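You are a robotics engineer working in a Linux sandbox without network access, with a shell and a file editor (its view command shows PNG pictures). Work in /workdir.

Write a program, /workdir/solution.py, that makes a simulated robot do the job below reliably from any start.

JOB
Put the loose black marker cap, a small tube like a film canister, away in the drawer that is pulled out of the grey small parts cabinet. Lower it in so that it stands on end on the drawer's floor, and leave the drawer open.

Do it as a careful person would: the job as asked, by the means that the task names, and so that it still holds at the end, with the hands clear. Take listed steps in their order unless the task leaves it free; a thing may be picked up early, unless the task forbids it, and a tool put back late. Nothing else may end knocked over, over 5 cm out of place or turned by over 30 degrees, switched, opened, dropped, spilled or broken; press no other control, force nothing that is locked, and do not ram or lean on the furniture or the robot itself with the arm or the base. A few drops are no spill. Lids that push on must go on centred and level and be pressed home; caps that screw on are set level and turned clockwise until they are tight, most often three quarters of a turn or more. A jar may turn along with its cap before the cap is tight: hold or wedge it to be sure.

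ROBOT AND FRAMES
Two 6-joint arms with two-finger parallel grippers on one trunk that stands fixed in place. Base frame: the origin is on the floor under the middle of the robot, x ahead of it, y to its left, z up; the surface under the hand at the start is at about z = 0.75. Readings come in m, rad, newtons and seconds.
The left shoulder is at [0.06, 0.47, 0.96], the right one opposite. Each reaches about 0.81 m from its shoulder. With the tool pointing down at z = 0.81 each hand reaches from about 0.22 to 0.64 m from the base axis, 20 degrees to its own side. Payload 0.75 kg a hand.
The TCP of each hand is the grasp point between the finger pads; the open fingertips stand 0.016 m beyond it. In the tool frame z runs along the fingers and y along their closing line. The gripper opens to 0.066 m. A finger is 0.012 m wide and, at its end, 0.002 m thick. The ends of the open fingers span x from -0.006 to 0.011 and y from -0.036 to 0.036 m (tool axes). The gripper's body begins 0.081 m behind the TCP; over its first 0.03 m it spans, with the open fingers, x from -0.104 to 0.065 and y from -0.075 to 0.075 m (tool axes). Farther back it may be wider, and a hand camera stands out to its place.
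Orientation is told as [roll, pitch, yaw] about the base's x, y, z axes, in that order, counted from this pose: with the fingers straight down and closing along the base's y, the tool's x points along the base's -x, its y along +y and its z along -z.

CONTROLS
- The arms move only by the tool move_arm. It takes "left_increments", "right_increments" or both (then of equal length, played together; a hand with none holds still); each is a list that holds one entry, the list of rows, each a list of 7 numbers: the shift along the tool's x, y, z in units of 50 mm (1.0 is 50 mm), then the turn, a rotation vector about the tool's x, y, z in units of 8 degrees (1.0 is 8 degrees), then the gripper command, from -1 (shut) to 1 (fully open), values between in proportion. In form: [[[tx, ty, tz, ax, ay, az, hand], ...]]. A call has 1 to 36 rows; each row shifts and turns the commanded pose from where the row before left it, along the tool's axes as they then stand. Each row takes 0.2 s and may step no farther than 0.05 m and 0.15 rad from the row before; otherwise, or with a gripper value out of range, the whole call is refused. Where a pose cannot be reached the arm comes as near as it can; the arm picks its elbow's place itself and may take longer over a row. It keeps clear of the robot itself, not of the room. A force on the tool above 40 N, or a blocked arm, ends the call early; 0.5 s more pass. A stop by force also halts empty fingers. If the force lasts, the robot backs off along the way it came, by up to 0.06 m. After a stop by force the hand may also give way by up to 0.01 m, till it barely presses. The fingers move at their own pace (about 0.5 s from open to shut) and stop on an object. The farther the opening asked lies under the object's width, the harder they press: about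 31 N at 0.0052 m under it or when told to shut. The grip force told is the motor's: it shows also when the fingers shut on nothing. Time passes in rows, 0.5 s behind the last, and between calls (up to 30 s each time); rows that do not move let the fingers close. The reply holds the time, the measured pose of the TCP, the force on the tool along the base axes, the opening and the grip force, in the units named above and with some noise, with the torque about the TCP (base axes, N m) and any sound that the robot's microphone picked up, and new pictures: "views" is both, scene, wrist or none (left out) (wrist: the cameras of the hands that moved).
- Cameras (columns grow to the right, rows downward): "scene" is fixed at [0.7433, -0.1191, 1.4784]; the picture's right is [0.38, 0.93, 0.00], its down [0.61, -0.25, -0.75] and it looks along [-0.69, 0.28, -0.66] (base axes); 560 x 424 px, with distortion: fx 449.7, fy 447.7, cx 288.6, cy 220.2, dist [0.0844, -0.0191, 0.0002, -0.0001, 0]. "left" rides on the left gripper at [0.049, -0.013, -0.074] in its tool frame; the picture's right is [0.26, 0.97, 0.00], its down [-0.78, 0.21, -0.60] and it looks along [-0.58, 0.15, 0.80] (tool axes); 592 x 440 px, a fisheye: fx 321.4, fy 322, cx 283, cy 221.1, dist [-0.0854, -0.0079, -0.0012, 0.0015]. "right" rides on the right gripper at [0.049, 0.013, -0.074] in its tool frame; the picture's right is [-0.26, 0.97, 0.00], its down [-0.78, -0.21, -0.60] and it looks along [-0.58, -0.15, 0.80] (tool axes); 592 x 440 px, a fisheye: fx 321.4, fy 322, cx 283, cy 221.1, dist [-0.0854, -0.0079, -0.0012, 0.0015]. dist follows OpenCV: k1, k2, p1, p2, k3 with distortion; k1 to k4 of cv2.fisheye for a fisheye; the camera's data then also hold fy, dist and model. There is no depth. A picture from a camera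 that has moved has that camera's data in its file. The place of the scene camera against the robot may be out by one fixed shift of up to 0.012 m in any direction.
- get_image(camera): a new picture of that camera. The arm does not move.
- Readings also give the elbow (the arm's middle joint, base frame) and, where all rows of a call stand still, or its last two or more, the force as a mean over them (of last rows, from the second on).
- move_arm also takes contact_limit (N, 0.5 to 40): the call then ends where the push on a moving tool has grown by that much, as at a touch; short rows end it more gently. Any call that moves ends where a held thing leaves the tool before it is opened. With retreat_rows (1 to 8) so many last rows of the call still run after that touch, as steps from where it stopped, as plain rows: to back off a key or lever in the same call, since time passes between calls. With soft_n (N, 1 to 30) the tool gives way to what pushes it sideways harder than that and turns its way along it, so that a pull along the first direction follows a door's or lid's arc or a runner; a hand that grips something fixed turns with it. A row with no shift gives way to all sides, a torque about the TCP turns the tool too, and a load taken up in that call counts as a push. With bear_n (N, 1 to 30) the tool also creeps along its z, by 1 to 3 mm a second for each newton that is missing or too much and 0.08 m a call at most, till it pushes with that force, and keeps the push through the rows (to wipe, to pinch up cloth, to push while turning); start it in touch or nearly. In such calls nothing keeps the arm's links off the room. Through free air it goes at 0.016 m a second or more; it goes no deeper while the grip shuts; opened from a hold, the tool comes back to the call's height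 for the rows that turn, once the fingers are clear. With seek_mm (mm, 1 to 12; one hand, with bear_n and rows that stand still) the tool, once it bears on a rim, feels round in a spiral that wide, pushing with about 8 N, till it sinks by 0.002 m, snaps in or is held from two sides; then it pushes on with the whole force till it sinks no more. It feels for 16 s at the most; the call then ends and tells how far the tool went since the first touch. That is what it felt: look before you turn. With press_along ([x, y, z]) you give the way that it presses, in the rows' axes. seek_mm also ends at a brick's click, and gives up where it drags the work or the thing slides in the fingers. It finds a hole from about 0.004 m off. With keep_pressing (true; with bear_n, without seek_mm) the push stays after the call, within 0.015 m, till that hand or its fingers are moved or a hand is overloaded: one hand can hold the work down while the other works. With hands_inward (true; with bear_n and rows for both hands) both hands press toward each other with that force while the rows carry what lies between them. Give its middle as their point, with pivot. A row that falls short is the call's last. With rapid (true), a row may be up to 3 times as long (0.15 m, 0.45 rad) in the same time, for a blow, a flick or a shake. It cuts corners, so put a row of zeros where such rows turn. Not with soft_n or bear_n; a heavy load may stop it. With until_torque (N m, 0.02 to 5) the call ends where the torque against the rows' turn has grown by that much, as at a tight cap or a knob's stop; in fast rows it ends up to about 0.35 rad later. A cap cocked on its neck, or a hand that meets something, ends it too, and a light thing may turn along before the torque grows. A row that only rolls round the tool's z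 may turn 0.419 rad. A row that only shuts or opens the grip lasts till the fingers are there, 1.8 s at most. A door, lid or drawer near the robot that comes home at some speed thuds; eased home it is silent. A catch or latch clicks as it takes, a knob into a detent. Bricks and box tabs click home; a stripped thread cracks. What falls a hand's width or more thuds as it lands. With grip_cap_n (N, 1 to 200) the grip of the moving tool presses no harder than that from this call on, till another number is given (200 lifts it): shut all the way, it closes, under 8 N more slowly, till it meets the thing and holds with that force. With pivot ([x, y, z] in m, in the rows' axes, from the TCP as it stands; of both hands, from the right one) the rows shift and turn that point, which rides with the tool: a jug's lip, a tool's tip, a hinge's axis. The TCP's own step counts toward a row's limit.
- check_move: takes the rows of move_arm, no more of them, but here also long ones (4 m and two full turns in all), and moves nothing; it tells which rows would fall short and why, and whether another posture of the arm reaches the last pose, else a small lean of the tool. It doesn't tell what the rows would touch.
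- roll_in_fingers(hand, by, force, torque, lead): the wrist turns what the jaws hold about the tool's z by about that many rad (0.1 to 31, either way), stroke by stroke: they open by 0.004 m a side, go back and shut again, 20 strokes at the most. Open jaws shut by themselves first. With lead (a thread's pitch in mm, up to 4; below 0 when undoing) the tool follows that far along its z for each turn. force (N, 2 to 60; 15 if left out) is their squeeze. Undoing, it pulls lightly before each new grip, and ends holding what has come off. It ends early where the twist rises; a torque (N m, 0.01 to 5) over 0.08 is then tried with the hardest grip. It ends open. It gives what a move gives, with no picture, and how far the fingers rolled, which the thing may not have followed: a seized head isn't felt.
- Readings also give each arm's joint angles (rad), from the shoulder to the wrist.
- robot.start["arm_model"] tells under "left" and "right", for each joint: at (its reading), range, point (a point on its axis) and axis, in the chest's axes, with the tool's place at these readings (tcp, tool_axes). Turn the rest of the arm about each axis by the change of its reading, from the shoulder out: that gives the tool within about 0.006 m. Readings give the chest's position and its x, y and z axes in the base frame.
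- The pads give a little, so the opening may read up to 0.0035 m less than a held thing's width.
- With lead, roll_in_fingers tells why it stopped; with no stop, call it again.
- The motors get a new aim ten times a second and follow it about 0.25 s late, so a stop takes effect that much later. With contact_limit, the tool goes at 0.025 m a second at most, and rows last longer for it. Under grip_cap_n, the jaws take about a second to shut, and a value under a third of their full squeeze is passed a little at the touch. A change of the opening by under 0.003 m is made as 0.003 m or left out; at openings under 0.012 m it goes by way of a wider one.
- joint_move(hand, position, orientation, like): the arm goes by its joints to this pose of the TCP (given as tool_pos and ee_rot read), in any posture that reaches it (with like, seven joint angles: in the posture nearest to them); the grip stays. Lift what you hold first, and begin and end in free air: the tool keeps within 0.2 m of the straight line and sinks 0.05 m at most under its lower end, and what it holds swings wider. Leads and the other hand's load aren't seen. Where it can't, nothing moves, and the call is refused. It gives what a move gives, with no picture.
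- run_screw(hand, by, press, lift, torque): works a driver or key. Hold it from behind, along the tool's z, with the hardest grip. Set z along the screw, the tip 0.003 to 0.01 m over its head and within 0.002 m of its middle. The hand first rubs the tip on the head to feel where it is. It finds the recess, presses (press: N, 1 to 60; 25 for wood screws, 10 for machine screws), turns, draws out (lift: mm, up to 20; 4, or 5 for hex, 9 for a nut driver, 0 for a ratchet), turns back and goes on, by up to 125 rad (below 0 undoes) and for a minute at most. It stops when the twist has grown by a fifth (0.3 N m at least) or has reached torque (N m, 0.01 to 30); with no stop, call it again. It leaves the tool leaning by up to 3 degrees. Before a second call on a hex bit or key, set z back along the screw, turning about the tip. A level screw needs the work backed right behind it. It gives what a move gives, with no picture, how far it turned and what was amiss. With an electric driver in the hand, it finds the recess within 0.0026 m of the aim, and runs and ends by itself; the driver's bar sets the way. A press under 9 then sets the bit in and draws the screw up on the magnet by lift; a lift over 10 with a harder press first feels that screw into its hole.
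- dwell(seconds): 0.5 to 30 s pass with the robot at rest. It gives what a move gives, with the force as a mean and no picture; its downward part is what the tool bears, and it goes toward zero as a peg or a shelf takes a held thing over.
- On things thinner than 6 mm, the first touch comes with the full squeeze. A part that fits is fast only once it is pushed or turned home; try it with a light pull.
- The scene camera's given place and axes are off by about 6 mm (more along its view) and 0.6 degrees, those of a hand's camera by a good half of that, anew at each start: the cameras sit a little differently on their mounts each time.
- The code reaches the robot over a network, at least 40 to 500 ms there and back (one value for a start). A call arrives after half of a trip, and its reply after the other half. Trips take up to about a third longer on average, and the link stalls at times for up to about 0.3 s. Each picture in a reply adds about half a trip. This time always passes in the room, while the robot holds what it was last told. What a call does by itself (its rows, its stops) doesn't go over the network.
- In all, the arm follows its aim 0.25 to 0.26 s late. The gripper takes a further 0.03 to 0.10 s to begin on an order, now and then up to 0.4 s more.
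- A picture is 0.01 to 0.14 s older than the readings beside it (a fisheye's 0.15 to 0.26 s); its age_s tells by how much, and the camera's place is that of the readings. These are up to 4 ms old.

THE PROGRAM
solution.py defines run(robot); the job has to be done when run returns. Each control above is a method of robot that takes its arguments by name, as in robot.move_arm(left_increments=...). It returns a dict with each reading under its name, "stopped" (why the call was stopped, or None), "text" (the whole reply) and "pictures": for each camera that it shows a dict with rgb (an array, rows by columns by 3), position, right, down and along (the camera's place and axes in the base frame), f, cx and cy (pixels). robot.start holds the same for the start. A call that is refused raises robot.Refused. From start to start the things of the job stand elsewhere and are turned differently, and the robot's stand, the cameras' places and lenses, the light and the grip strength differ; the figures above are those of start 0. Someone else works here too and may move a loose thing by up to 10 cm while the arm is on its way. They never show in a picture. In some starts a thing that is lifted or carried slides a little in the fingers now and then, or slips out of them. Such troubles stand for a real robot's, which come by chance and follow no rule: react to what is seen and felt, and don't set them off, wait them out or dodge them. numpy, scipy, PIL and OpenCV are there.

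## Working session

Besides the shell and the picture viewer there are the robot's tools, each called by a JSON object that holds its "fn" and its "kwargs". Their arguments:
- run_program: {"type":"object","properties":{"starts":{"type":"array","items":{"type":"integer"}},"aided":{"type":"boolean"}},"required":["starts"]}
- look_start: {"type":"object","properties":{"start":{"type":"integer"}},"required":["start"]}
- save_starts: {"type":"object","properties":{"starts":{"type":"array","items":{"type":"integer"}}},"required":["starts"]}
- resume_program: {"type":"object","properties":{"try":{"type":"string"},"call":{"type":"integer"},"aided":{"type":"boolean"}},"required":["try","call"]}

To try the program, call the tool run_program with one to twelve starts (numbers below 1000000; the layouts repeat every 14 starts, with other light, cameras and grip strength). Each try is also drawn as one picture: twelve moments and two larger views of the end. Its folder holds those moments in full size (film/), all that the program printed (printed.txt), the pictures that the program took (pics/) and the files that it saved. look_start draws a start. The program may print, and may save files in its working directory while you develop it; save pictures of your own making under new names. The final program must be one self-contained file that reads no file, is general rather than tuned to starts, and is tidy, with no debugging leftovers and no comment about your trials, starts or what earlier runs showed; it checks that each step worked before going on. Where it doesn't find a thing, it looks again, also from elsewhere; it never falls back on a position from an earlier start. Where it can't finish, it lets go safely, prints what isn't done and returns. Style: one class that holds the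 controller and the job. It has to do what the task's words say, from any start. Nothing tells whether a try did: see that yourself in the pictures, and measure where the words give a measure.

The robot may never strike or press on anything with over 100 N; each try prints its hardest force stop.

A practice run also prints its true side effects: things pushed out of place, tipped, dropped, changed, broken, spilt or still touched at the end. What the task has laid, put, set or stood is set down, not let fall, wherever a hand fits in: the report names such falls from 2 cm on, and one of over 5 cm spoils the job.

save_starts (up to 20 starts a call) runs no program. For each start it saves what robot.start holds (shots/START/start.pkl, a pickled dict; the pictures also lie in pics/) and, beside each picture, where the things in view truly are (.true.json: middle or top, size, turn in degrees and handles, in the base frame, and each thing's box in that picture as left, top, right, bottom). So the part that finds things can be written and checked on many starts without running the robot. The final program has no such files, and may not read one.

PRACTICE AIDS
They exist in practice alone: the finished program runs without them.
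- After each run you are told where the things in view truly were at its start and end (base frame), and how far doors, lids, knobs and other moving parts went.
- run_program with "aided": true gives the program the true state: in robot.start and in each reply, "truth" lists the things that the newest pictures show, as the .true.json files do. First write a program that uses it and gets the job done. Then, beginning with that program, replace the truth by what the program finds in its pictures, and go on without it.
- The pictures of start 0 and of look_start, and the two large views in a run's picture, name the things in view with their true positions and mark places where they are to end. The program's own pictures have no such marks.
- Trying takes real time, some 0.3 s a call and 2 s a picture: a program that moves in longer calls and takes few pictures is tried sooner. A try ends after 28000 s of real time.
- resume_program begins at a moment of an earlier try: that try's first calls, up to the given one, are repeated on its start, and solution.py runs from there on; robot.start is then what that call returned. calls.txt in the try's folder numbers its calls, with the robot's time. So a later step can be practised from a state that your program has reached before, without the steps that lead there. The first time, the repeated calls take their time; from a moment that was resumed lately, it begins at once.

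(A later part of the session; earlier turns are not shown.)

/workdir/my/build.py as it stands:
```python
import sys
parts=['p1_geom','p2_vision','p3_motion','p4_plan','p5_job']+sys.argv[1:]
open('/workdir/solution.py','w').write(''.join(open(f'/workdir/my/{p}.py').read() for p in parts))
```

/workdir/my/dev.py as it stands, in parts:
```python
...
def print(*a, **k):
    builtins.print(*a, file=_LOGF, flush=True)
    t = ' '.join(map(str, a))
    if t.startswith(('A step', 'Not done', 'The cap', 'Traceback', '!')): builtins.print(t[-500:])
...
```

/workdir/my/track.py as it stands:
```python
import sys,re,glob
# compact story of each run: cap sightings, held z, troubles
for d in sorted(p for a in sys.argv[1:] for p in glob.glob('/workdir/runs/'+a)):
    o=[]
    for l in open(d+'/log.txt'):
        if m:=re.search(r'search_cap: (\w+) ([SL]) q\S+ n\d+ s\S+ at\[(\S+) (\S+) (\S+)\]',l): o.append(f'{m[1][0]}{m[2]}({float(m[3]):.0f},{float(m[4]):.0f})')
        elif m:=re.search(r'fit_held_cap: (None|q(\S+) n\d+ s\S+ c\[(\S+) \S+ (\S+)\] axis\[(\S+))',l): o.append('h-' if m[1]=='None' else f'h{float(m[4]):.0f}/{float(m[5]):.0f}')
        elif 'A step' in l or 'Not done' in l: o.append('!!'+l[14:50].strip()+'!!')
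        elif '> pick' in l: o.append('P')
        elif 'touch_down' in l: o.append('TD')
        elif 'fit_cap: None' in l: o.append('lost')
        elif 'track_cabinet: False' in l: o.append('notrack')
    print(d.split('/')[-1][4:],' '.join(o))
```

{"fn": "run_program", "kwargs": {"starts": [636230,318809,766502,130595,174920,214723,713040,148435,973148,435969,110807,199723]}}

```text
start 636230: the program ran to its end; ended at 101 s after 48 calls; force stops 0; side effects: none; picture: runs/020_start636230/film.png
truly, at the start (base frame, m): marker cap middle [0.37, -0.059, 0.773], turned 90.0 degrees; upper right parts drawer middle [0.371, 0.177, 0.865], slid to 0.13 (shut 0.0, open 0.14); white thermo-hygrometer middle [0.55, 0.316, 0.96], turned 132.0 degrees; upper left parts drawer middle [0.501, 0.325, 0.865], slid to 0.0 (shut 0.0, open 0.14); grey small parts cabinet middle [0.51, 0.251, 0.837], turned 90.0 degrees; lower left parts drawer middle [0.501, 0.325, 0.78], slid to 0.0 (shut 0.0, open 0.14); lower right parts drawer middle [0.501, 0.177, 0.78], slid to 0.0 (shut 0.0, open 0.14); blue crate middle [0.42, 0.611, 0.852], turned 90.0 degrees
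truly, at the end (base frame, m): marker cap middle [0.345, 0.178, 0.868], turned 144.0 degrees; upper right parts drawer middle [0.373, 0.177, 0.865], slid to 0.1285 (shut 0.0, open 0.14); white thermo-hygrometer middle [0.55, 0.316, 0.96], turned 132.0 degrees; upper left parts drawer middle [0.501, 0.325, 0.865], slid to 0.0 (shut 0.0, open 0.14); blue crate middle [0.42, 0.611, 0.852], turned 90.0 degrees; dark red crate middle [0.52, -0.53, 0.86], turned 90.0 degrees; grey small parts cabinet middle [0.51, 0.251, 0.837], turned 90.0 degrees; lower left parts drawer middle [0.501, 0.325, 0.78], slid to 0.0 (shut 0.0, open 0.14); lower right parts drawer middle [0.501, 0.177, 0.78], slid to 0.0 (shut 0.0, open 0.14)
truly, parts that move: upper right parts drawer slides from 0 (shut) to 140 (open) mm: 130 at the start, 128.5 to 130 on the way, 128.5 at the end; upper left parts drawer slides from 0 (shut) to 140 (open) mm: 0 at the start, 0 to 0 on the way, 0 at the end; lower left parts drawer slides from 0 (shut) to 140 (open) mm: 0 at the start, 0 to 0 on the way, 0 at the end; lower right parts drawer slides from 0 (shut) to 140 (open) mm: 0 at the start, 0 to 0 on the way, 0 at the end
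The cap stands in the open drawer.

start 318809: the program ran to its end; ended at 179 s after 96 calls; force stops 0; side effects: none; picture: runs/020_start318809/film.png
truly, at the start (base frame, m): marker cap middle [0.469, -0.06, 0.773], turned 90.0 degrees; upper right parts drawer middle [0.47, 0.176, 0.865], slid to 0.13 (shut 0.0, open 0.14); white thermo-hygrometer middle [0.649, 0.315, 0.96], turned 132.0 degrees; upper left parts drawer middle [0.6, 0.324, 0.865], slid to 0.0 (shut 0.0, open 0.14); grey small parts cabinet middle [0.609, 0.25, 0.837], turned 90.0 degrees
truly, at the end (base frame, m): marker cap middle [0.429, 0.176, 0.868], turned -169.0 degrees; upper right parts drawer middle [0.47, 0.176, 0.865], slid to 0.1298 (shut 0.0, open 0.14); dark red crate middle [0.57, -0.48, 0.86], turned 90.0 degrees; white thermo-hygrometer middle [0.649, 0.315, 0.96], turned 132.0 degrees; upper left parts drawer middle [0.6, 0.324, 0.865], slid to 0.0 (shut 0.0, open 0.14); blue crate middle [0.519, 0.61, 0.852], turned 90.0 degrees
truly, parts that move: upper right parts drawer slides from 0 (shut) to 140 (open) mm: 130 at the start, 129.8 to 130.5 on the way, 129.8 at the end; upper left parts drawer slides from 0 (shut) to 140 (open) mm: 0 at the start, 0 to 0 on the way, 0 at the end; lower left parts drawer slides from 0 (shut) to 140 (open) mm: 0 at the start, 0 to 0 on the way, 0 at the end; lower right parts drawer slides from 0 (shut) to 140 (open) mm: 0 at the start, 0 to 0 on the way, 0 at the end
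The cap stands in the open drawer.

start 766502: the program ran to its end; ended at 92 s after 49 calls; force stops 0; side effects: none; picture: runs/020_start766502/film.png
truly, at the start (base frame, m): marker cap middle [0.37, -0.04, 0.773], turned 90.0 degrees; upper right parts drawer middle [0.371, 0.196, 0.865], slid to 0.13 (shut 0.0, open 0.14); white thermo-hygrometer middle [0.55, 0.335, 0.96], turned 132.0 degrees; upper left parts drawer middle [0.501, 0.344, 0.865], slid to 0.0 (shut 0.0, open 0.14); grey small parts cabinet middle [0.51, 0.27, 0.837], turned 90.0 degrees; lower left parts drawer middle [0.501, 0.344, 0.78], slid to 0.0 (shut 0.0, open 0.14); lower right parts drawer middle [0.501, 0.196, 0.78], slid to 0.0 (shut 0.0, open 0.14); blue crate middle [0.42, 0.63, 0.852], turned 90.0 degrees
truly, at the end (base frame, m): marker cap middle [0.341, 0.196, 0.868], turned 147.0 degrees; upper right parts drawer middle [0.372, 0.196, 0.865], slid to 0.1292 (shut 0.0, open 0.14); white thermo-hygrometer middle [0.55, 0.335, 0.96], turned 132.0 degrees; upper left parts drawer middle [0.501, 0.344, 0.865], slid to 0.0 (shut 0.0, open 0.14); dark red crate middle [0.52, -0.53, 0.86], turned 90.0 degrees; blue crate middle [0.42, 0.63, 0.852], turned 90.0 degrees; grey small parts cabinet middle [0.51, 0.27, 0.837], turned 90.0 degrees; lower left parts drawer middle [0.501, 0.344, 0.78], slid to 0.0 (shut 0.0, open 0.14); lower right parts drawer middle [0.501, 0.196, 0.78], slid to 0.0 (shut 0.0, open 0.14)
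truly, parts that move: upper right parts drawer slides from 0 (shut) to 140 (open) mm: 130 at the start, 129.2 to 130 on the way, 129.2 at the end; upper left parts drawer slides from 0 (shut) to 140 (open) mm: 0 at the start, 0 to 0 on the way, 0 at the end; lower left parts drawer slides from 0 (shut) to 140 (open) mm: 0 at the start, 0 to 0 on the way, 0 at the end; lower right parts drawer slides from 0 (shut) to 140 (open) mm: 0 at the start, 0 to 0 on the way, 0 at the end
The cap stands in the open drawer.

start 130595: the program ran to its end; ended at 130 s after 55 calls; force stops 0; side effects: none; picture: runs/020_start130595/film.png
truly, at the start (base frame, m): marker cap middle [0.42, -0.202, 0.773], turned 90.0 degrees; upper right parts drawer middle [0.421, 0.034, 0.865], slid to 0.13 (shut 0.0, open 0.14); white thermo-hygrometer middle [0.6, 0.173, 0.96], turned 132.0 degrees; upper left parts drawer middle [0.551, 0.182, 0.865], slid to 0.0 (shut 0.0, open 0.14); grey small parts cabinet middle [0.56, 0.108, 0.837], turned 90.0 degrees; dark red crate middle [0.57, -0.53, 0.86], turned 90.0 degrees; lower right parts drawer middle [0.551, 0.034, 0.78], slid to 0.0 (shut 0.0, open 0.14); lower left parts drawer middle [0.551, 0.182, 0.78], slid to 0.0 (shut 0.0, open 0.14)
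truly, at the end (base frame, m): marker cap middle [0.385, 0.032, 0.868], turned 112.0 degrees; upper right parts drawer middle [0.421, 0.034, 0.865], slid to 0.1301 (shut 0.0, open 0.14); blue crate middle [0.47, 0.468, 0.852], turned 90.0 degrees; dark red crate middle [0.57, -0.53, 0.86], turned 90.0 degrees; white thermo-hygrometer middle [0.6, 0.173, 0.96], turned 132.0 degrees; upper left parts drawer middle [0.551, 0.182, 0.865], slid to 0.0 (shut 0.0, open 0.14)
truly, parts that move: upper right parts drawer slides from 0 (shut) to 140 (open) mm: 130 at the start, 130 to 130.3 on the way, 130.1 at the end; upper left parts drawer slides from 0 (shut) to 140 (open) mm: 0 at the start, 0 to 0 on the way, 0 at the end; lower right parts drawer slides from 0 (shut) to 140 (open) mm: 0 at the start, 0 to 0 on the way, 0 at the end; lower left parts drawer slides from 0 (shut) to 140 (open) mm: 0 at the start, 0 to 0 on the way, 0 at the end
The cap stands in the open drawer.

start 174920: the program ran to its end; ended at 164 s after 86 calls; force stops 0; side effects: none; picture: runs/020_start174920/film.png
truly, at the start (base frame, m): marker cap middle [0.553, -0.06, 0.773], turned 90.0 degrees; upper right parts drawer middle [0.554, 0.176, 0.865], slid to 0.13 (shut 0.0, open 0.14)
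truly, at the end (base frame, m): marker cap middle [0.516, 0.177, 0.868], turned -179.0 degrees; upper right parts drawer middle [0.555, 0.176, 0.865], slid to 0.1296 (shut 0.0, open 0.14); dark red crate middle [0.52, -0.48, 0.86], turned 90.0 degrees
truly, parts that move: upper right parts drawer slides from 0 (shut) to 140 (open) mm: 130 at the start, 129.6 to 130.2 on the way, 129.6 at the end; upper left parts drawer slides from 0 (shut) to 140 (open) mm: 0 at the start, 0 to 0 on the way, 0 at the end; lower left parts drawer slides from 0 (shut) to 140 (open) mm: 0 at the start, 0 to 0 on the way, 0 at the end; lower right parts drawer slides from 0 (shut) to 140 (open) mm: 0 at the start, 0 to 0 on the way, 0 at the end
The cap stands in the open drawer.

start 214723: the program ran to its end; ended at 90 s after 50 calls; force stops 0; side effects: none; picture: runs/020_start214723/film.png
truly, at the start (base frame, m): marker cap middle [0.37, -0.233, 0.773], turned 90.0 degrees; upper right parts drawer middle [0.371, 0.003, 0.865], slid to 0.13 (shut 0.0, open 0.14); blue crate middle [0.42, 0.437, 0.852], turned 90.0 degrees; dark red crate middle [0.52, -0.58, 0.86], turned 90.0 degrees; white thermo-hygrometer middle [0.55, 0.142, 0.96], turned 132.0 degrees; small open cardboard box middle [0.453, 0.784, 0.867], turned 90.0 degrees; upper left parts drawer middle [0.501, 0.151, 0.865], slid to 0.0 (shut 0.0, open 0.14)
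truly, at the end (base frame, m): marker cap middle [0.345, -0.004, 0.868], turned 151.0 degrees; upper right parts drawer middle [0.371, 0.003, 0.865], slid to 0.13 (shut 0.0, open 0.14); blue crate middle [0.42, 0.437, 0.852], turned 90.0 degrees; dark red crate middle [0.52, -0.58, 0.86], turned 90.0 degrees; white thermo-hygrometer middle [0.55, 0.142, 0.96], turned 132.0 degrees; upper left parts drawer middle [0.501, 0.151, 0.865], slid to 0.0 (shut 0.0, open 0.14)
truly, parts that move: upper right parts drawer slides from 0 (shut) to 140 (open) mm: 130 at the start, 130 to 130.1 on the way, 130 at the end; upper left parts drawer slides from 0 (shut) to 140 (open) mm: 0 at the start, 0 to 0 on the way, 0 at the end; lower right parts drawer slides from 0 (shut) to 140 (open) mm: 0 at the start, 0 to 0 on the way, 0 at the end; lower left parts drawer slides from 0 (shut) to 140 (open) mm: 0 at the start, 0 to 0 on the way, 0 at the end
The cap stands in the open drawer.

start 713040: the program ran to its end; ended at 109 s after 53 calls; force stops 0; side effects: none; picture: runs/020_start713040/film.png
truly, at the start (base frame, m): marker cap middle [0.341, -0.16, 0.773], turned 90.0 degrees; upper right parts drawer middle [0.342, 0.076, 0.865], slid to 0.13 (shut 0.0, open 0.14); white thermo-hygrometer middle [0.521, 0.215, 0.96], turned 132.0 degrees; upper left parts drawer middle [0.472, 0.224, 0.865], slid to 0.0 (shut 0.0, open 0.14); grey small parts cabinet middle [0.481, 0.15, 0.837], turned 90.0 degrees; lower right parts drawer middle [0.472, 0.076, 0.78], slid to 0.0 (shut 0.0, open 0.14); lower left parts drawer middle [0.472, 0.224, 0.78], slid to 0.0 (shut 0.0, open 0.14)
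truly, at the end (base frame, m): marker cap middle [0.313, 0.076, 0.868], turned 125.0 degrees; upper right parts drawer middle [0.341, 0.076, 0.865], slid to 0.1309 (shut 0.0, open 0.14); blue crate middle [0.391, 0.51, 0.852], turned 90.0 degrees; white thermo-hygrometer middle [0.521, 0.215, 0.96], turned 132.0 degrees; upper left parts drawer middle [0.472, 0.224, 0.865], slid to 0.0 (shut 0.0, open 0.14); lower left parts drawer middle [0.472, 0.224, 0.78], slid to 0.0 (shut 0.0, open 0.14); dark red crate middle [0.57, -0.58, 0.86], turned 90.0 degrees; grey small parts cabinet middle [0.481, 0.15, 0.837], turned 90.0 degrees
truly, parts that move: upper right parts drawer slides from 0 (shut) to 140 (open) mm: 130 at the start, 130 to 130.9 on the way, 130.9 at the end; upper left parts drawer slides from 0 (shut) to 140 (open) mm: 0 at the start, 0 to 0 on the way, 0 at the end; lower right parts drawer slides from 0 (shut) to 140 (open) mm: 0 at the start, 0 to 0 on the way, 0 at the end; lower left parts drawer slides from 0 (shut) to 140 (open) mm: 0 at the start, 0 to 0 on the way, 0 at the end
The cap stands in the open drawer.

start 148435: the program ran to its end; ended at 174 s after 83 calls; force stops 0; side effects: none; picture: runs/020_start148435/film.png
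truly, at the start (base frame, m): marker cap middle [0.417, -0.11, 0.773], turned 90.0 degrees; upper right parts drawer middle [0.418, 0.126, 0.865], slid to 0.13 (shut 0.0, open 0.14); white thermo-hygrometer middle [0.597, 0.265, 0.96], turned 132.0 degrees; upper left parts drawer middle [0.548, 0.274, 0.865], slid to 0.0 (shut 0.0, open 0.14); grey small parts cabinet middle [0.557, 0.2, 0.837], turned 90.0 degrees
truly, at the end (base frame, m): marker cap middle [0.391, 0.126, 0.868], turned 176.0 degrees; upper right parts drawer middle [0.419, 0.126, 0.865], slid to 0.1294 (shut 0.0, open 0.14); blue crate middle [0.467, 0.56, 0.852], turned 90.0 degrees; white thermo-hygrometer middle [0.597, 0.265, 0.96], turned 132.0 degrees; dark red crate middle [0.52, -0.53, 0.86], turned 90.0 degrees; upper left parts drawer middle [0.548, 0.274, 0.865], slid to 0.0 (shut 0.0, open 0.14); lower left parts drawer middle [0.548, 0.274, 0.78], slid to 0.0 (shut 0.0, open 0.14); grey small parts cabinet middle [0.557, 0.2, 0.837], turned 90.0 degrees
truly, parts that move: upper right parts drawer slides from 0 (shut) to 140 (open) mm: 130 at the start, 129.4 to 130 on the way, 129.4 at the end; upper left parts drawer slides from 0 (shut) to 140 (open) mm: 0 at the start, 0 to 0 on the way, 0 at the end; lower left parts drawer slides from 0 (shut) to 140 (open) mm: 0 at the start, 0 to 0 on the way, 0 at the end; lower right parts drawer slides from 0 (shut) to 140 (open) mm: 0 at the start, 0 to 0 on the way, 0 at the end
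The cap stands in the open drawer.

start 973148: the program ran to its end; ended at 173 s after 89 calls; force stops 0; side effects: none; picture: runs/020_start973148/film.png
truly, at the start (base frame, m): marker cap middle [0.37, -0.122, 0.773], turned 90.0 degrees; upper right parts drawer middle [0.371, 0.114, 0.865], slid to 0.13 (shut 0.0, open 0.14); white thermo-hygrometer middle [0.55, 0.253, 0.96], turned 132.0 degrees; upper left parts drawer middle [0.501, 0.262, 0.865], slid to 0.0 (shut 0.0, open 0.14); grey small parts cabinet middle [0.51, 0.188, 0.837], turned 90.0 degrees; lower right parts drawer middle [0.501, 0.114, 0.78], slid to 0.0 (shut 0.0, open 0.14); lower left parts drawer middle [0.501, 0.262, 0.78], slid to 0.0 (shut 0.0, open 0.14)
truly, at the end (base frame, m): marker cap middle [0.343, 0.127, 0.868], turned 50.0 degrees; upper right parts drawer middle [0.372, 0.114, 0.865], slid to 0.1297 (shut 0.0, open 0.14); blue crate middle [0.42, 0.548, 0.852], turned 90.0 degrees; white thermo-hygrometer middle [0.55, 0.253, 0.96], turned 132.0 degrees; upper left parts drawer middle [0.501, 0.262, 0.865], slid to 0.0 (shut 0.0, open 0.14); dark red crate middle [0.52, -0.58, 0.86], turned 90.0 degrees; lower left parts drawer middle [0.501, 0.262, 0.78], slid to 0.0 (shut 0.0, open 0.14); grey small parts cabinet middle [0.51, 0.188, 0.837], turned 90.0 degrees
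truly, parts that move: upper right parts drawer slides from 0 (shut) to 140 (open) mm: 130 at the start, 129.7 to 130 on the way, 129.7 at the end; upper left parts drawer slides from 0 (shut) to 140 (open) mm: 0 at the start, 0 to 0 on the way, 0 at the end; lower right parts drawer slides from 0 (shut) to 140 (open) mm: 0 at the start, 0 to 0 on the way, 0 at the end; lower left parts drawer slides from 0 (shut) to 140 (open) mm: 0 at the start, 0 to 0 on the way, 0 at the end
The cap stands in the open drawer.

start 435969: the program ran to its end; ended at 172 s after 84 calls; force stops 0; side effects: none; picture: runs/020_start435969/film.png
truly, at the start (base frame, m): marker cap middle [0.455, -0.11, 0.773], turned 90.0 degrees; upper right parts drawer middle [0.456, 0.126, 0.865], slid to 0.13 (shut 0.0, open 0.14); white thermo-hygrometer middle [0.635, 0.265, 0.96], turned 132.0 degrees; upper left parts drawer middle [0.586, 0.274, 0.865], slid to 0.0 (shut 0.0, open 0.14); grey small parts cabinet middle [0.595, 0.2, 0.837], turned 90.0 degrees
truly, at the end (base frame, m): marker cap middle [0.429, 0.124, 0.868], turned 50.0 degrees; upper right parts drawer middle [0.457, 0.126, 0.865], slid to 0.1293 (shut 0.0, open 0.14); dark red crate middle [0.52, -0.53, 0.86], turned 90.0 degrees; blue crate middle [0.505, 0.56, 0.852], turned 90.0 degrees; white thermo-hygrometer middle [0.635, 0.265, 0.96], turned 132.0 degrees; upper left parts drawer middle [0.586, 0.274, 0.865], slid to 0.0 (shut 0.0, open 0.14)
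truly, parts that move: upper right parts drawer slides from 0 (shut) to 140 (open) mm: 130 at the start, 129.3 to 130.3 on the way, 129.3 at the end; upper left parts drawer slides from 0 (shut) to 140 (open) mm: 0 at the start, 0 to 0 on the way, 0 at the end; lower left parts drawer slides from 0 (shut) to 140 (open) mm: 0 at the start, 0 to 0 on the way, 0 at the end; lower right parts drawer slides from 0 (shut) to 140 (open) mm: 0 at the start, 0 to 0 on the way, 0 at the end
The cap stands in the open drawer.

start 110807: the program ran to its end; ended at 164 s after 85 calls; force stops 0; side effects: none; picture: runs/020_start110807/film.png
truly, at the start (base frame, m): marker cap middle [0.503, -0.11, 0.773], turned 90.0 degrees; upper right parts drawer middle [0.504, 0.126, 0.865], slid to 0.13 (shut 0.0, open 0.14)
truly, at the end (base frame, m): marker cap middle [0.466, 0.127, 0.868], turned 154.0 degrees; upper right parts drawer middle [0.505, 0.126, 0.865], slid to 0.129 (shut 0.0, open 0.14); dark red crate middle [0.52, -0.53, 0.86], turned 90.0 degrees; blue crate middle [0.553, 0.56, 0.852], turned 90.0 degrees; white thermo-hygrometer middle [0.683, 0.265, 0.96], turned 132.0 degrees; upper left parts drawer middle [0.634, 0.274, 0.865], slid to 0.0 (shut 0.0, open 0.14)
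truly, parts that move: upper right parts drawer slides from 0 (shut) to 140 (open) mm: 130 at the start, 129 to 130 on the way, 129 at the end; upper left parts drawer slides from 0 (shut) to 140 (open) mm: 0 at the start, 0 to 0 on the way, 0 at the end; lower left parts drawer slides from 0 (shut) to 140 (open) mm: 0 at the start, 0 to 0 on the way, 0 at the end; lower right parts drawer slides from 0 (shut) to 140 (open) mm: 0 at the start, 0 to 0 on the way, 0 at the end
The cap stands in the open drawer.

start 199723: the program ran to its end; ended at 168 s after 83 calls; force stops 0; side effects: none; picture: runs/020_start199723/film.png
truly, at the start (base frame, m): marker cap middle [0.39, -0.11, 0.773], turned 90.0 degrees; upper right parts drawer middle [0.391, 0.126, 0.865], slid to 0.13 (shut 0.0, open 0.14); white thermo-hygrometer middle [0.57, 0.265, 0.96], turned 132.0 degrees; upper left parts drawer middle [0.521, 0.274, 0.865], slid to 0.0 (shut 0.0, open 0.14); grey small parts cabinet middle [0.53, 0.2, 0.837], turned 90.0 degrees; lower right parts drawer middle [0.521, 0.126, 0.78], slid to 0.0 (shut 0.0, open 0.14); lower left parts drawer middle [0.521, 0.274, 0.78], slid to 0.0 (shut 0.0, open 0.14)
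truly, at the end (base frame, m): marker cap middle [0.363, 0.138, 0.868], turned 67.0 degrees; upper right parts drawer middle [0.392, 0.126, 0.865], slid to 0.1294 (shut 0.0, open 0.14); white thermo-hygrometer middle [0.57, 0.265, 0.96], turned 132.0 degrees; blue crate middle [0.44, 0.56, 0.852], turned 90.0 degrees; upper left parts drawer middle [0.521, 0.274, 0.865], slid to 0.0 (shut 0.0, open 0.14); dark red crate middle [0.57, -0.53, 0.86], turned 90.0 degrees; grey small parts cabinet middle [0.53, 0.2, 0.837], turned 90.0 degrees; lower left parts drawer middle [0.521, 0.274, 0.78], slid to 0.0 (shut 0.0, open 0.14)
truly, parts that move: upper right parts drawer slides from 0 (shut) to 140 (open) mm: 130 at the start, 129.4 to 130 on the way, 129.4 at the end; upper left parts drawer slides from 0 (shut) to 140 (open) mm: 0 at the start, 0 to 0 on the way, 0 at the end; lower right parts drawer slides from 0 (shut) to 140 (open) mm: 0 at the start, 0 to 0 on the way, 0 at the end; lower left parts drawer slides from 0 (shut) to 140 (open) mm: 0 at the start, 0 to 0 on the way, 0 at the end
The cap stands in the open drawer.
```

```bash
cd /workdir && python3 my/track.py '020*' && grep -h touch_down runs/020*/log.txt | cut -c18-120; grep -h "track_cabinet" runs/020*/log.txt runs/017*/log.txt | awk '{print $3,$4}' | sort | uniq -c | head -12; python3 - <<'E'
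import re,glob,numpy as np
F=[(np.linalg.norm(eval(m[1])),p.split('/')[1],l[:110]) for p in glob.glob('runs/0[12][07]*/log.txt') for l in open(p) if (m:=re.search(r' F(\[[^]]*\])',l))]
for f in sorted(F)[-6:]: print(f)
E
```

```text
start110807 sL(510,-121) rS(492,-103) rS(503,-116) P h11/-10 h12/-11 h12/-11 TD rS(329,-4) lS(323,-1) P h11/-11 h11/-11 h10/-10 h11/-11 TD lS(469,124)
start130595 sS(418,-206) rS(434,-218) rS(422,-198) P h19/-26 h19/-26 h19/-26 h18/-25 TD rS(386,43)
start148435 sS(426,-117) lL(605,-429) rS(393,-129) rS(420,-119) P h10/1 h16/-1 h16/-2 TD rS(269,-34) lS(261,-23) P h10/1 h10/1 h12/1 h12/1 TD lS(392,125)
start174920 sS(552,-56) lL(434,-370) rS(558,-63) P h19/-29 h19/-30 h19/-30 TD rS(324,2) lS(326,-4) P h10/-9 h11/-10 h11/-10 h12/-11 TD lS(520,173)
start199723 sS(402,-118) rS(390,-95) rS(390,-110) P h11/-1 h12/-1 h12/-1 TD rS(298,-62) lS(297,-64) P h11/-12 h11/-11 h11/-11 h11/-11 TD lS(365,136)
start214723 sL(381,-225) lL(368,-246) rS(366,-236) rS(370,-234) P h12/-11 h14/-12 h15/-12 h17/-12 TD rS(348,-6)
start318809 sS(472,-56) rS(468,-55) P h17/-15 h17/-15 h19/-16 TD rS(331,-2) lS(333,-10) P h11/-5 h10/-4 h12/-5 h11/-5 TD lS(430,173)
start435969 sS(450,-108) rS(454,-103) P h11/-6 h10/-5 h10/-5 TD rS(301,-1) lS(308,-9) P h12/-6 h10/-5 h11/-5 h11/-5 TD lS(431,125)
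start636230 sS(362,-65) rS(396,-61) lS(372,-58) P h14/-16 h14/-16 h14/-16 h14/-16 TD lS(348,180)
start713040 sS(336,-160) lS(351,-159) rS(338,-141) rS(342,-162) P h18/-21 h19/-22 h19/-22 h19/-21 TD rS(313,72)
start766502 rS(378,21) lS(370,-43) lS(371,-42) P h14/-16 h14/-16 h16/-16 h14/-16 TD lS(341,193)
start973148 sS(363,-126) lS(371,-125) rS(367,-134) rS(371,-127) P h11/-1 h11/-0 h11/-0 TD rS(300,-61) lS(294,-62) P h12/-10 h12/-11 h12/-11 h12/-11 TD lS(343,126)
dz[-0.2 -2.6 -4.7 -7.0 -7.0 -7.0] xy[-0.6 -1.7] cap z 774.5 F[-2.8, -6.3, 10.7]
 dz[-0.4 -2.3 -6.3 -6.3 -6.4] xy[0.5 1.6] cap z 868.6 F[-2.1, 2.5, 9.1]
 dz[-1.3 -3.7 -5.7 -7.7 -7.7 -7.7] xy[-0.1 -1.2] cap z 868.3 F[-8.1, -13.4, 7.2]
dz[-2.5 -5.0 -5.9 -9.3 -9.6 -9.5] xy[-0.6 -3.1] cap z 770.3 F[-5.7, -12.3, 9.2]
 dz[-0.6 -4.1 -6.9 -7.0 -7.0] xy[-0.8 0.8] cap z 868.9 F[-10.2, 12.5, 5.8]
dz[-0.8 -3.9 -4.9 -7.5 -12.1 -12.1 -11.9] xy[-0.9 -2.9] cap z 770.2 F[-4.1, -6.8, 8.1]
 dz[-1.8 -2.6 -4.0 -7.0 -7.1 -7.3] xy[-0.2 0.9] cap z 868.2 F[-7.6, 5.7, 8.3]
dz[-2.0 -3.5 -7.4 -8.9 -10.0 -10.0 -10.1] xy[-1.7 -2.3] cap z 771.0 F[-7.4, -11.1, 10.0]
 dz[-0.4 -4.5 -5.3 -7.7 -7.8 -7.8] xy[-0.1 0.2] cap z 867.1 F[-11.3, 10.4, 6.8]
dz[-1.6 -4.6 -5.5 -5.5 -5.5] xy[0.4 0.1] cap z 866.4 F[-1.8, -5.0, 7.6]
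dz[-0.5 -5.0 -6.7 -9.4 -9.6 -9.6] xy[-0.7 -2.4] cap z 771.2 F[-5.3, -9.3, 7.7]
 dz[-2.3 -6.2 -8.2 -8.6 -8.6] xy[-1.1 -0.1] cap z 868.5 F[-7.6, 6.3, 6.8]
dz[-2.8 -5.6 -7.5 -8.3 -8.3] xy[-0.5 -1.5] cap z 772.3 F[-6.5, -16.5, 8.4]
 dz[-0.3 -6.5 -6.5 -7.5 -7.5 -7.5] xy[-0.3 0.2] cap z 868.3 F[-2.4, 2.8, 9.7]
dz[-0.3 -4.5 -5.0 -5.3 -5.4] xy[1.7 1.1] cap z 869.1 F[-7.8, 12.0, 10.9]
dz[-2.8 -4.5 -8.7 -8.4 -9.3] xy[-0.3 0.4] cap z 867.0 F[-4.0, -6.5, 5.0]
dz[-1.9 -4.9 -7.0 -7.5 -7.5] xy[-0.7 1.0] cap z 868.9 F[-4.4, 6.5, 9.1]
dz[-1.3 -4.3 -6.5 -7.2 -7.2] xy[-0.9 -1.4] cap z 773.0 F[-1.7, -2.3, 11.3]
 dz[-1.7 -3.0 -7.7 -8.5 -8.8 -8.8] xy[-1.1 1.1] cap z 866.7 F[-4.6, 5.2, 9.2]
      1 True q0.78
      1 True q0.80
      1 True q0.81
      1 True q0.84
      1 True q0.85
      4 True q0.86
      2 True q0.88
      1 True q0.90
      2 True q0.91
      2 True q0.92
      4 True q0.93
      8 True q0.94
(np.float64(25.470178640912593), '020_start973148', '136     move left at[288.3 -46.9 973.2] err[0.3 -0.1 0.5] q[1.1 0.7 0.9 0.1 1.4 -0.4] F[10.2, -22.5, 6.2] w0.0')
(np.float64(25.813949717158746), '017_start46', '99     move left at[296.6 42.1 1073.8] err[-0.4 -3.5 -6.2] q[1.1 0.5 0.8 -0.0 1.8 0.0] F[11.0, -20.6, 11.0] w0')
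(np.float64(25.95650207558792), '010_start0', '88     move left at[345.2 -18.3 971.3] err[-0.2 -1.6 -2.9] q[1.1 0.7 0.8 -0.0 1.5 0.0] F[12.5, -21.8, 6.5] w0.')
(np.float64(26.027293366771737), '020_start148435', '138     move left at[265.2 -22.8 963.9] err[0.2 -1.3 -7.1] q[1.2 0.7 0.8 0.0 1.6 0.7] F[10.9, -23.1, 5.0] w0.0')
(np.float64(26.292964838526675), '010_start0', '47     move left at[369.9 -55.6 803.7] err[-1.3 2.2 -9.5] q[1.0 0.9 0.9 -0.0 1.0 0.0] F[13.0, -22.6, -3.4] w0.')
(np.float64(30.218868277948463), '020_start636230', '60     move left at[354.8 -28.6 970.2] err[-0.1 -0.0 -5.2] q[1.0 0.7 0.9 -0.0 1.4 0.0] F[14.1, -25.9, 6.6] w0.')
```

```bash
cd /workdir && python3 my/build.py && cp solution.py my/final_candidate.py && python3 -m py_compile solution.py && grep -nE "#" solution.py && grep -nE "print\(" solution.py && tail -22 solution.py && python3 -c "
import random; random.seed(11); L=[random.randrange(10,70000)*14+k%14 for k in range(24)]; print(L[:12]); print(L[12:])"
```

```text
23:STAND_FRONT, STAND_TOP = 0.195, 0.835      # the robot's stand, with the margin that the arms keep from it
27:# The cabinet's frame: on the table under its front face, on the open drawer's middle line,
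28:# with x pointing into the cabinet.
35:# The grid on which the crates beside the work are mapped.
39:# One finger in the tool's frame, with y counted outward from its gripping face.
51:    [[-0.036, -0.075, -0.105], [0.036, 0.075, -0.075]],     # rail
52:    [[0.036, -0.025, -0.095], [0.063, 0.025, -0.068]],      # camera
53:    [[-0.104, -0.030, -0.150], [-0.036, 0.030, -0.100]],    # bracket
54:    [[-0.035, -0.035, -0.235], [0.035, 0.035, -0.105]]])    # wrist
57:LEAST_ELBOW_BEND = 0.7      # on a straighter arm the joints' friction reads as a large force
302:    # ---------------------------------------------------------------- pictures
466:    # ---------------------------------------------------------------- finding things
616:    # ---------------------------------------------------------------- arms
772:    # ---------------------------------------------------------------- planning
1029:    # ---------------------------------------------------------------- the job
1306:            print(f"A step failed: {error}")
1322:        print("The cap stands in the open drawer." if self.done else "Not done: the cap does not stand in the drawer.")
        except (RuntimeError, self.robot.Refused) as error:
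            print(f"A step failed: {error}")
            return False
        return True

    def run(self):
        failures = 0
        for _ in range(MOST_STEPS):
            if not self.attempt(self.next_step):
                failures += 1
                self.attempt(self.back_off)
            if self.done or failures == MOST_FAILURES:
                break
        for _ in range(3):
            self.attempt(self.let_go)
        for hand in HANDS:
            self.attempt(self.park, hand)
        print("The cap stands in the open drawer." if self.done else "Not done: the cap does not stand in the drawer.")


def run(robot):
    CapStower(robot).run()
[830256, 854603, 829250, 932025, 348604, 338987, 939490, 873173, 341776, 172853, 819640, 556889]
[260342, 166529, 76986, 727091, 831378, 289145, 27668, 969715, 116052, 109417, 65570, 349169]
```

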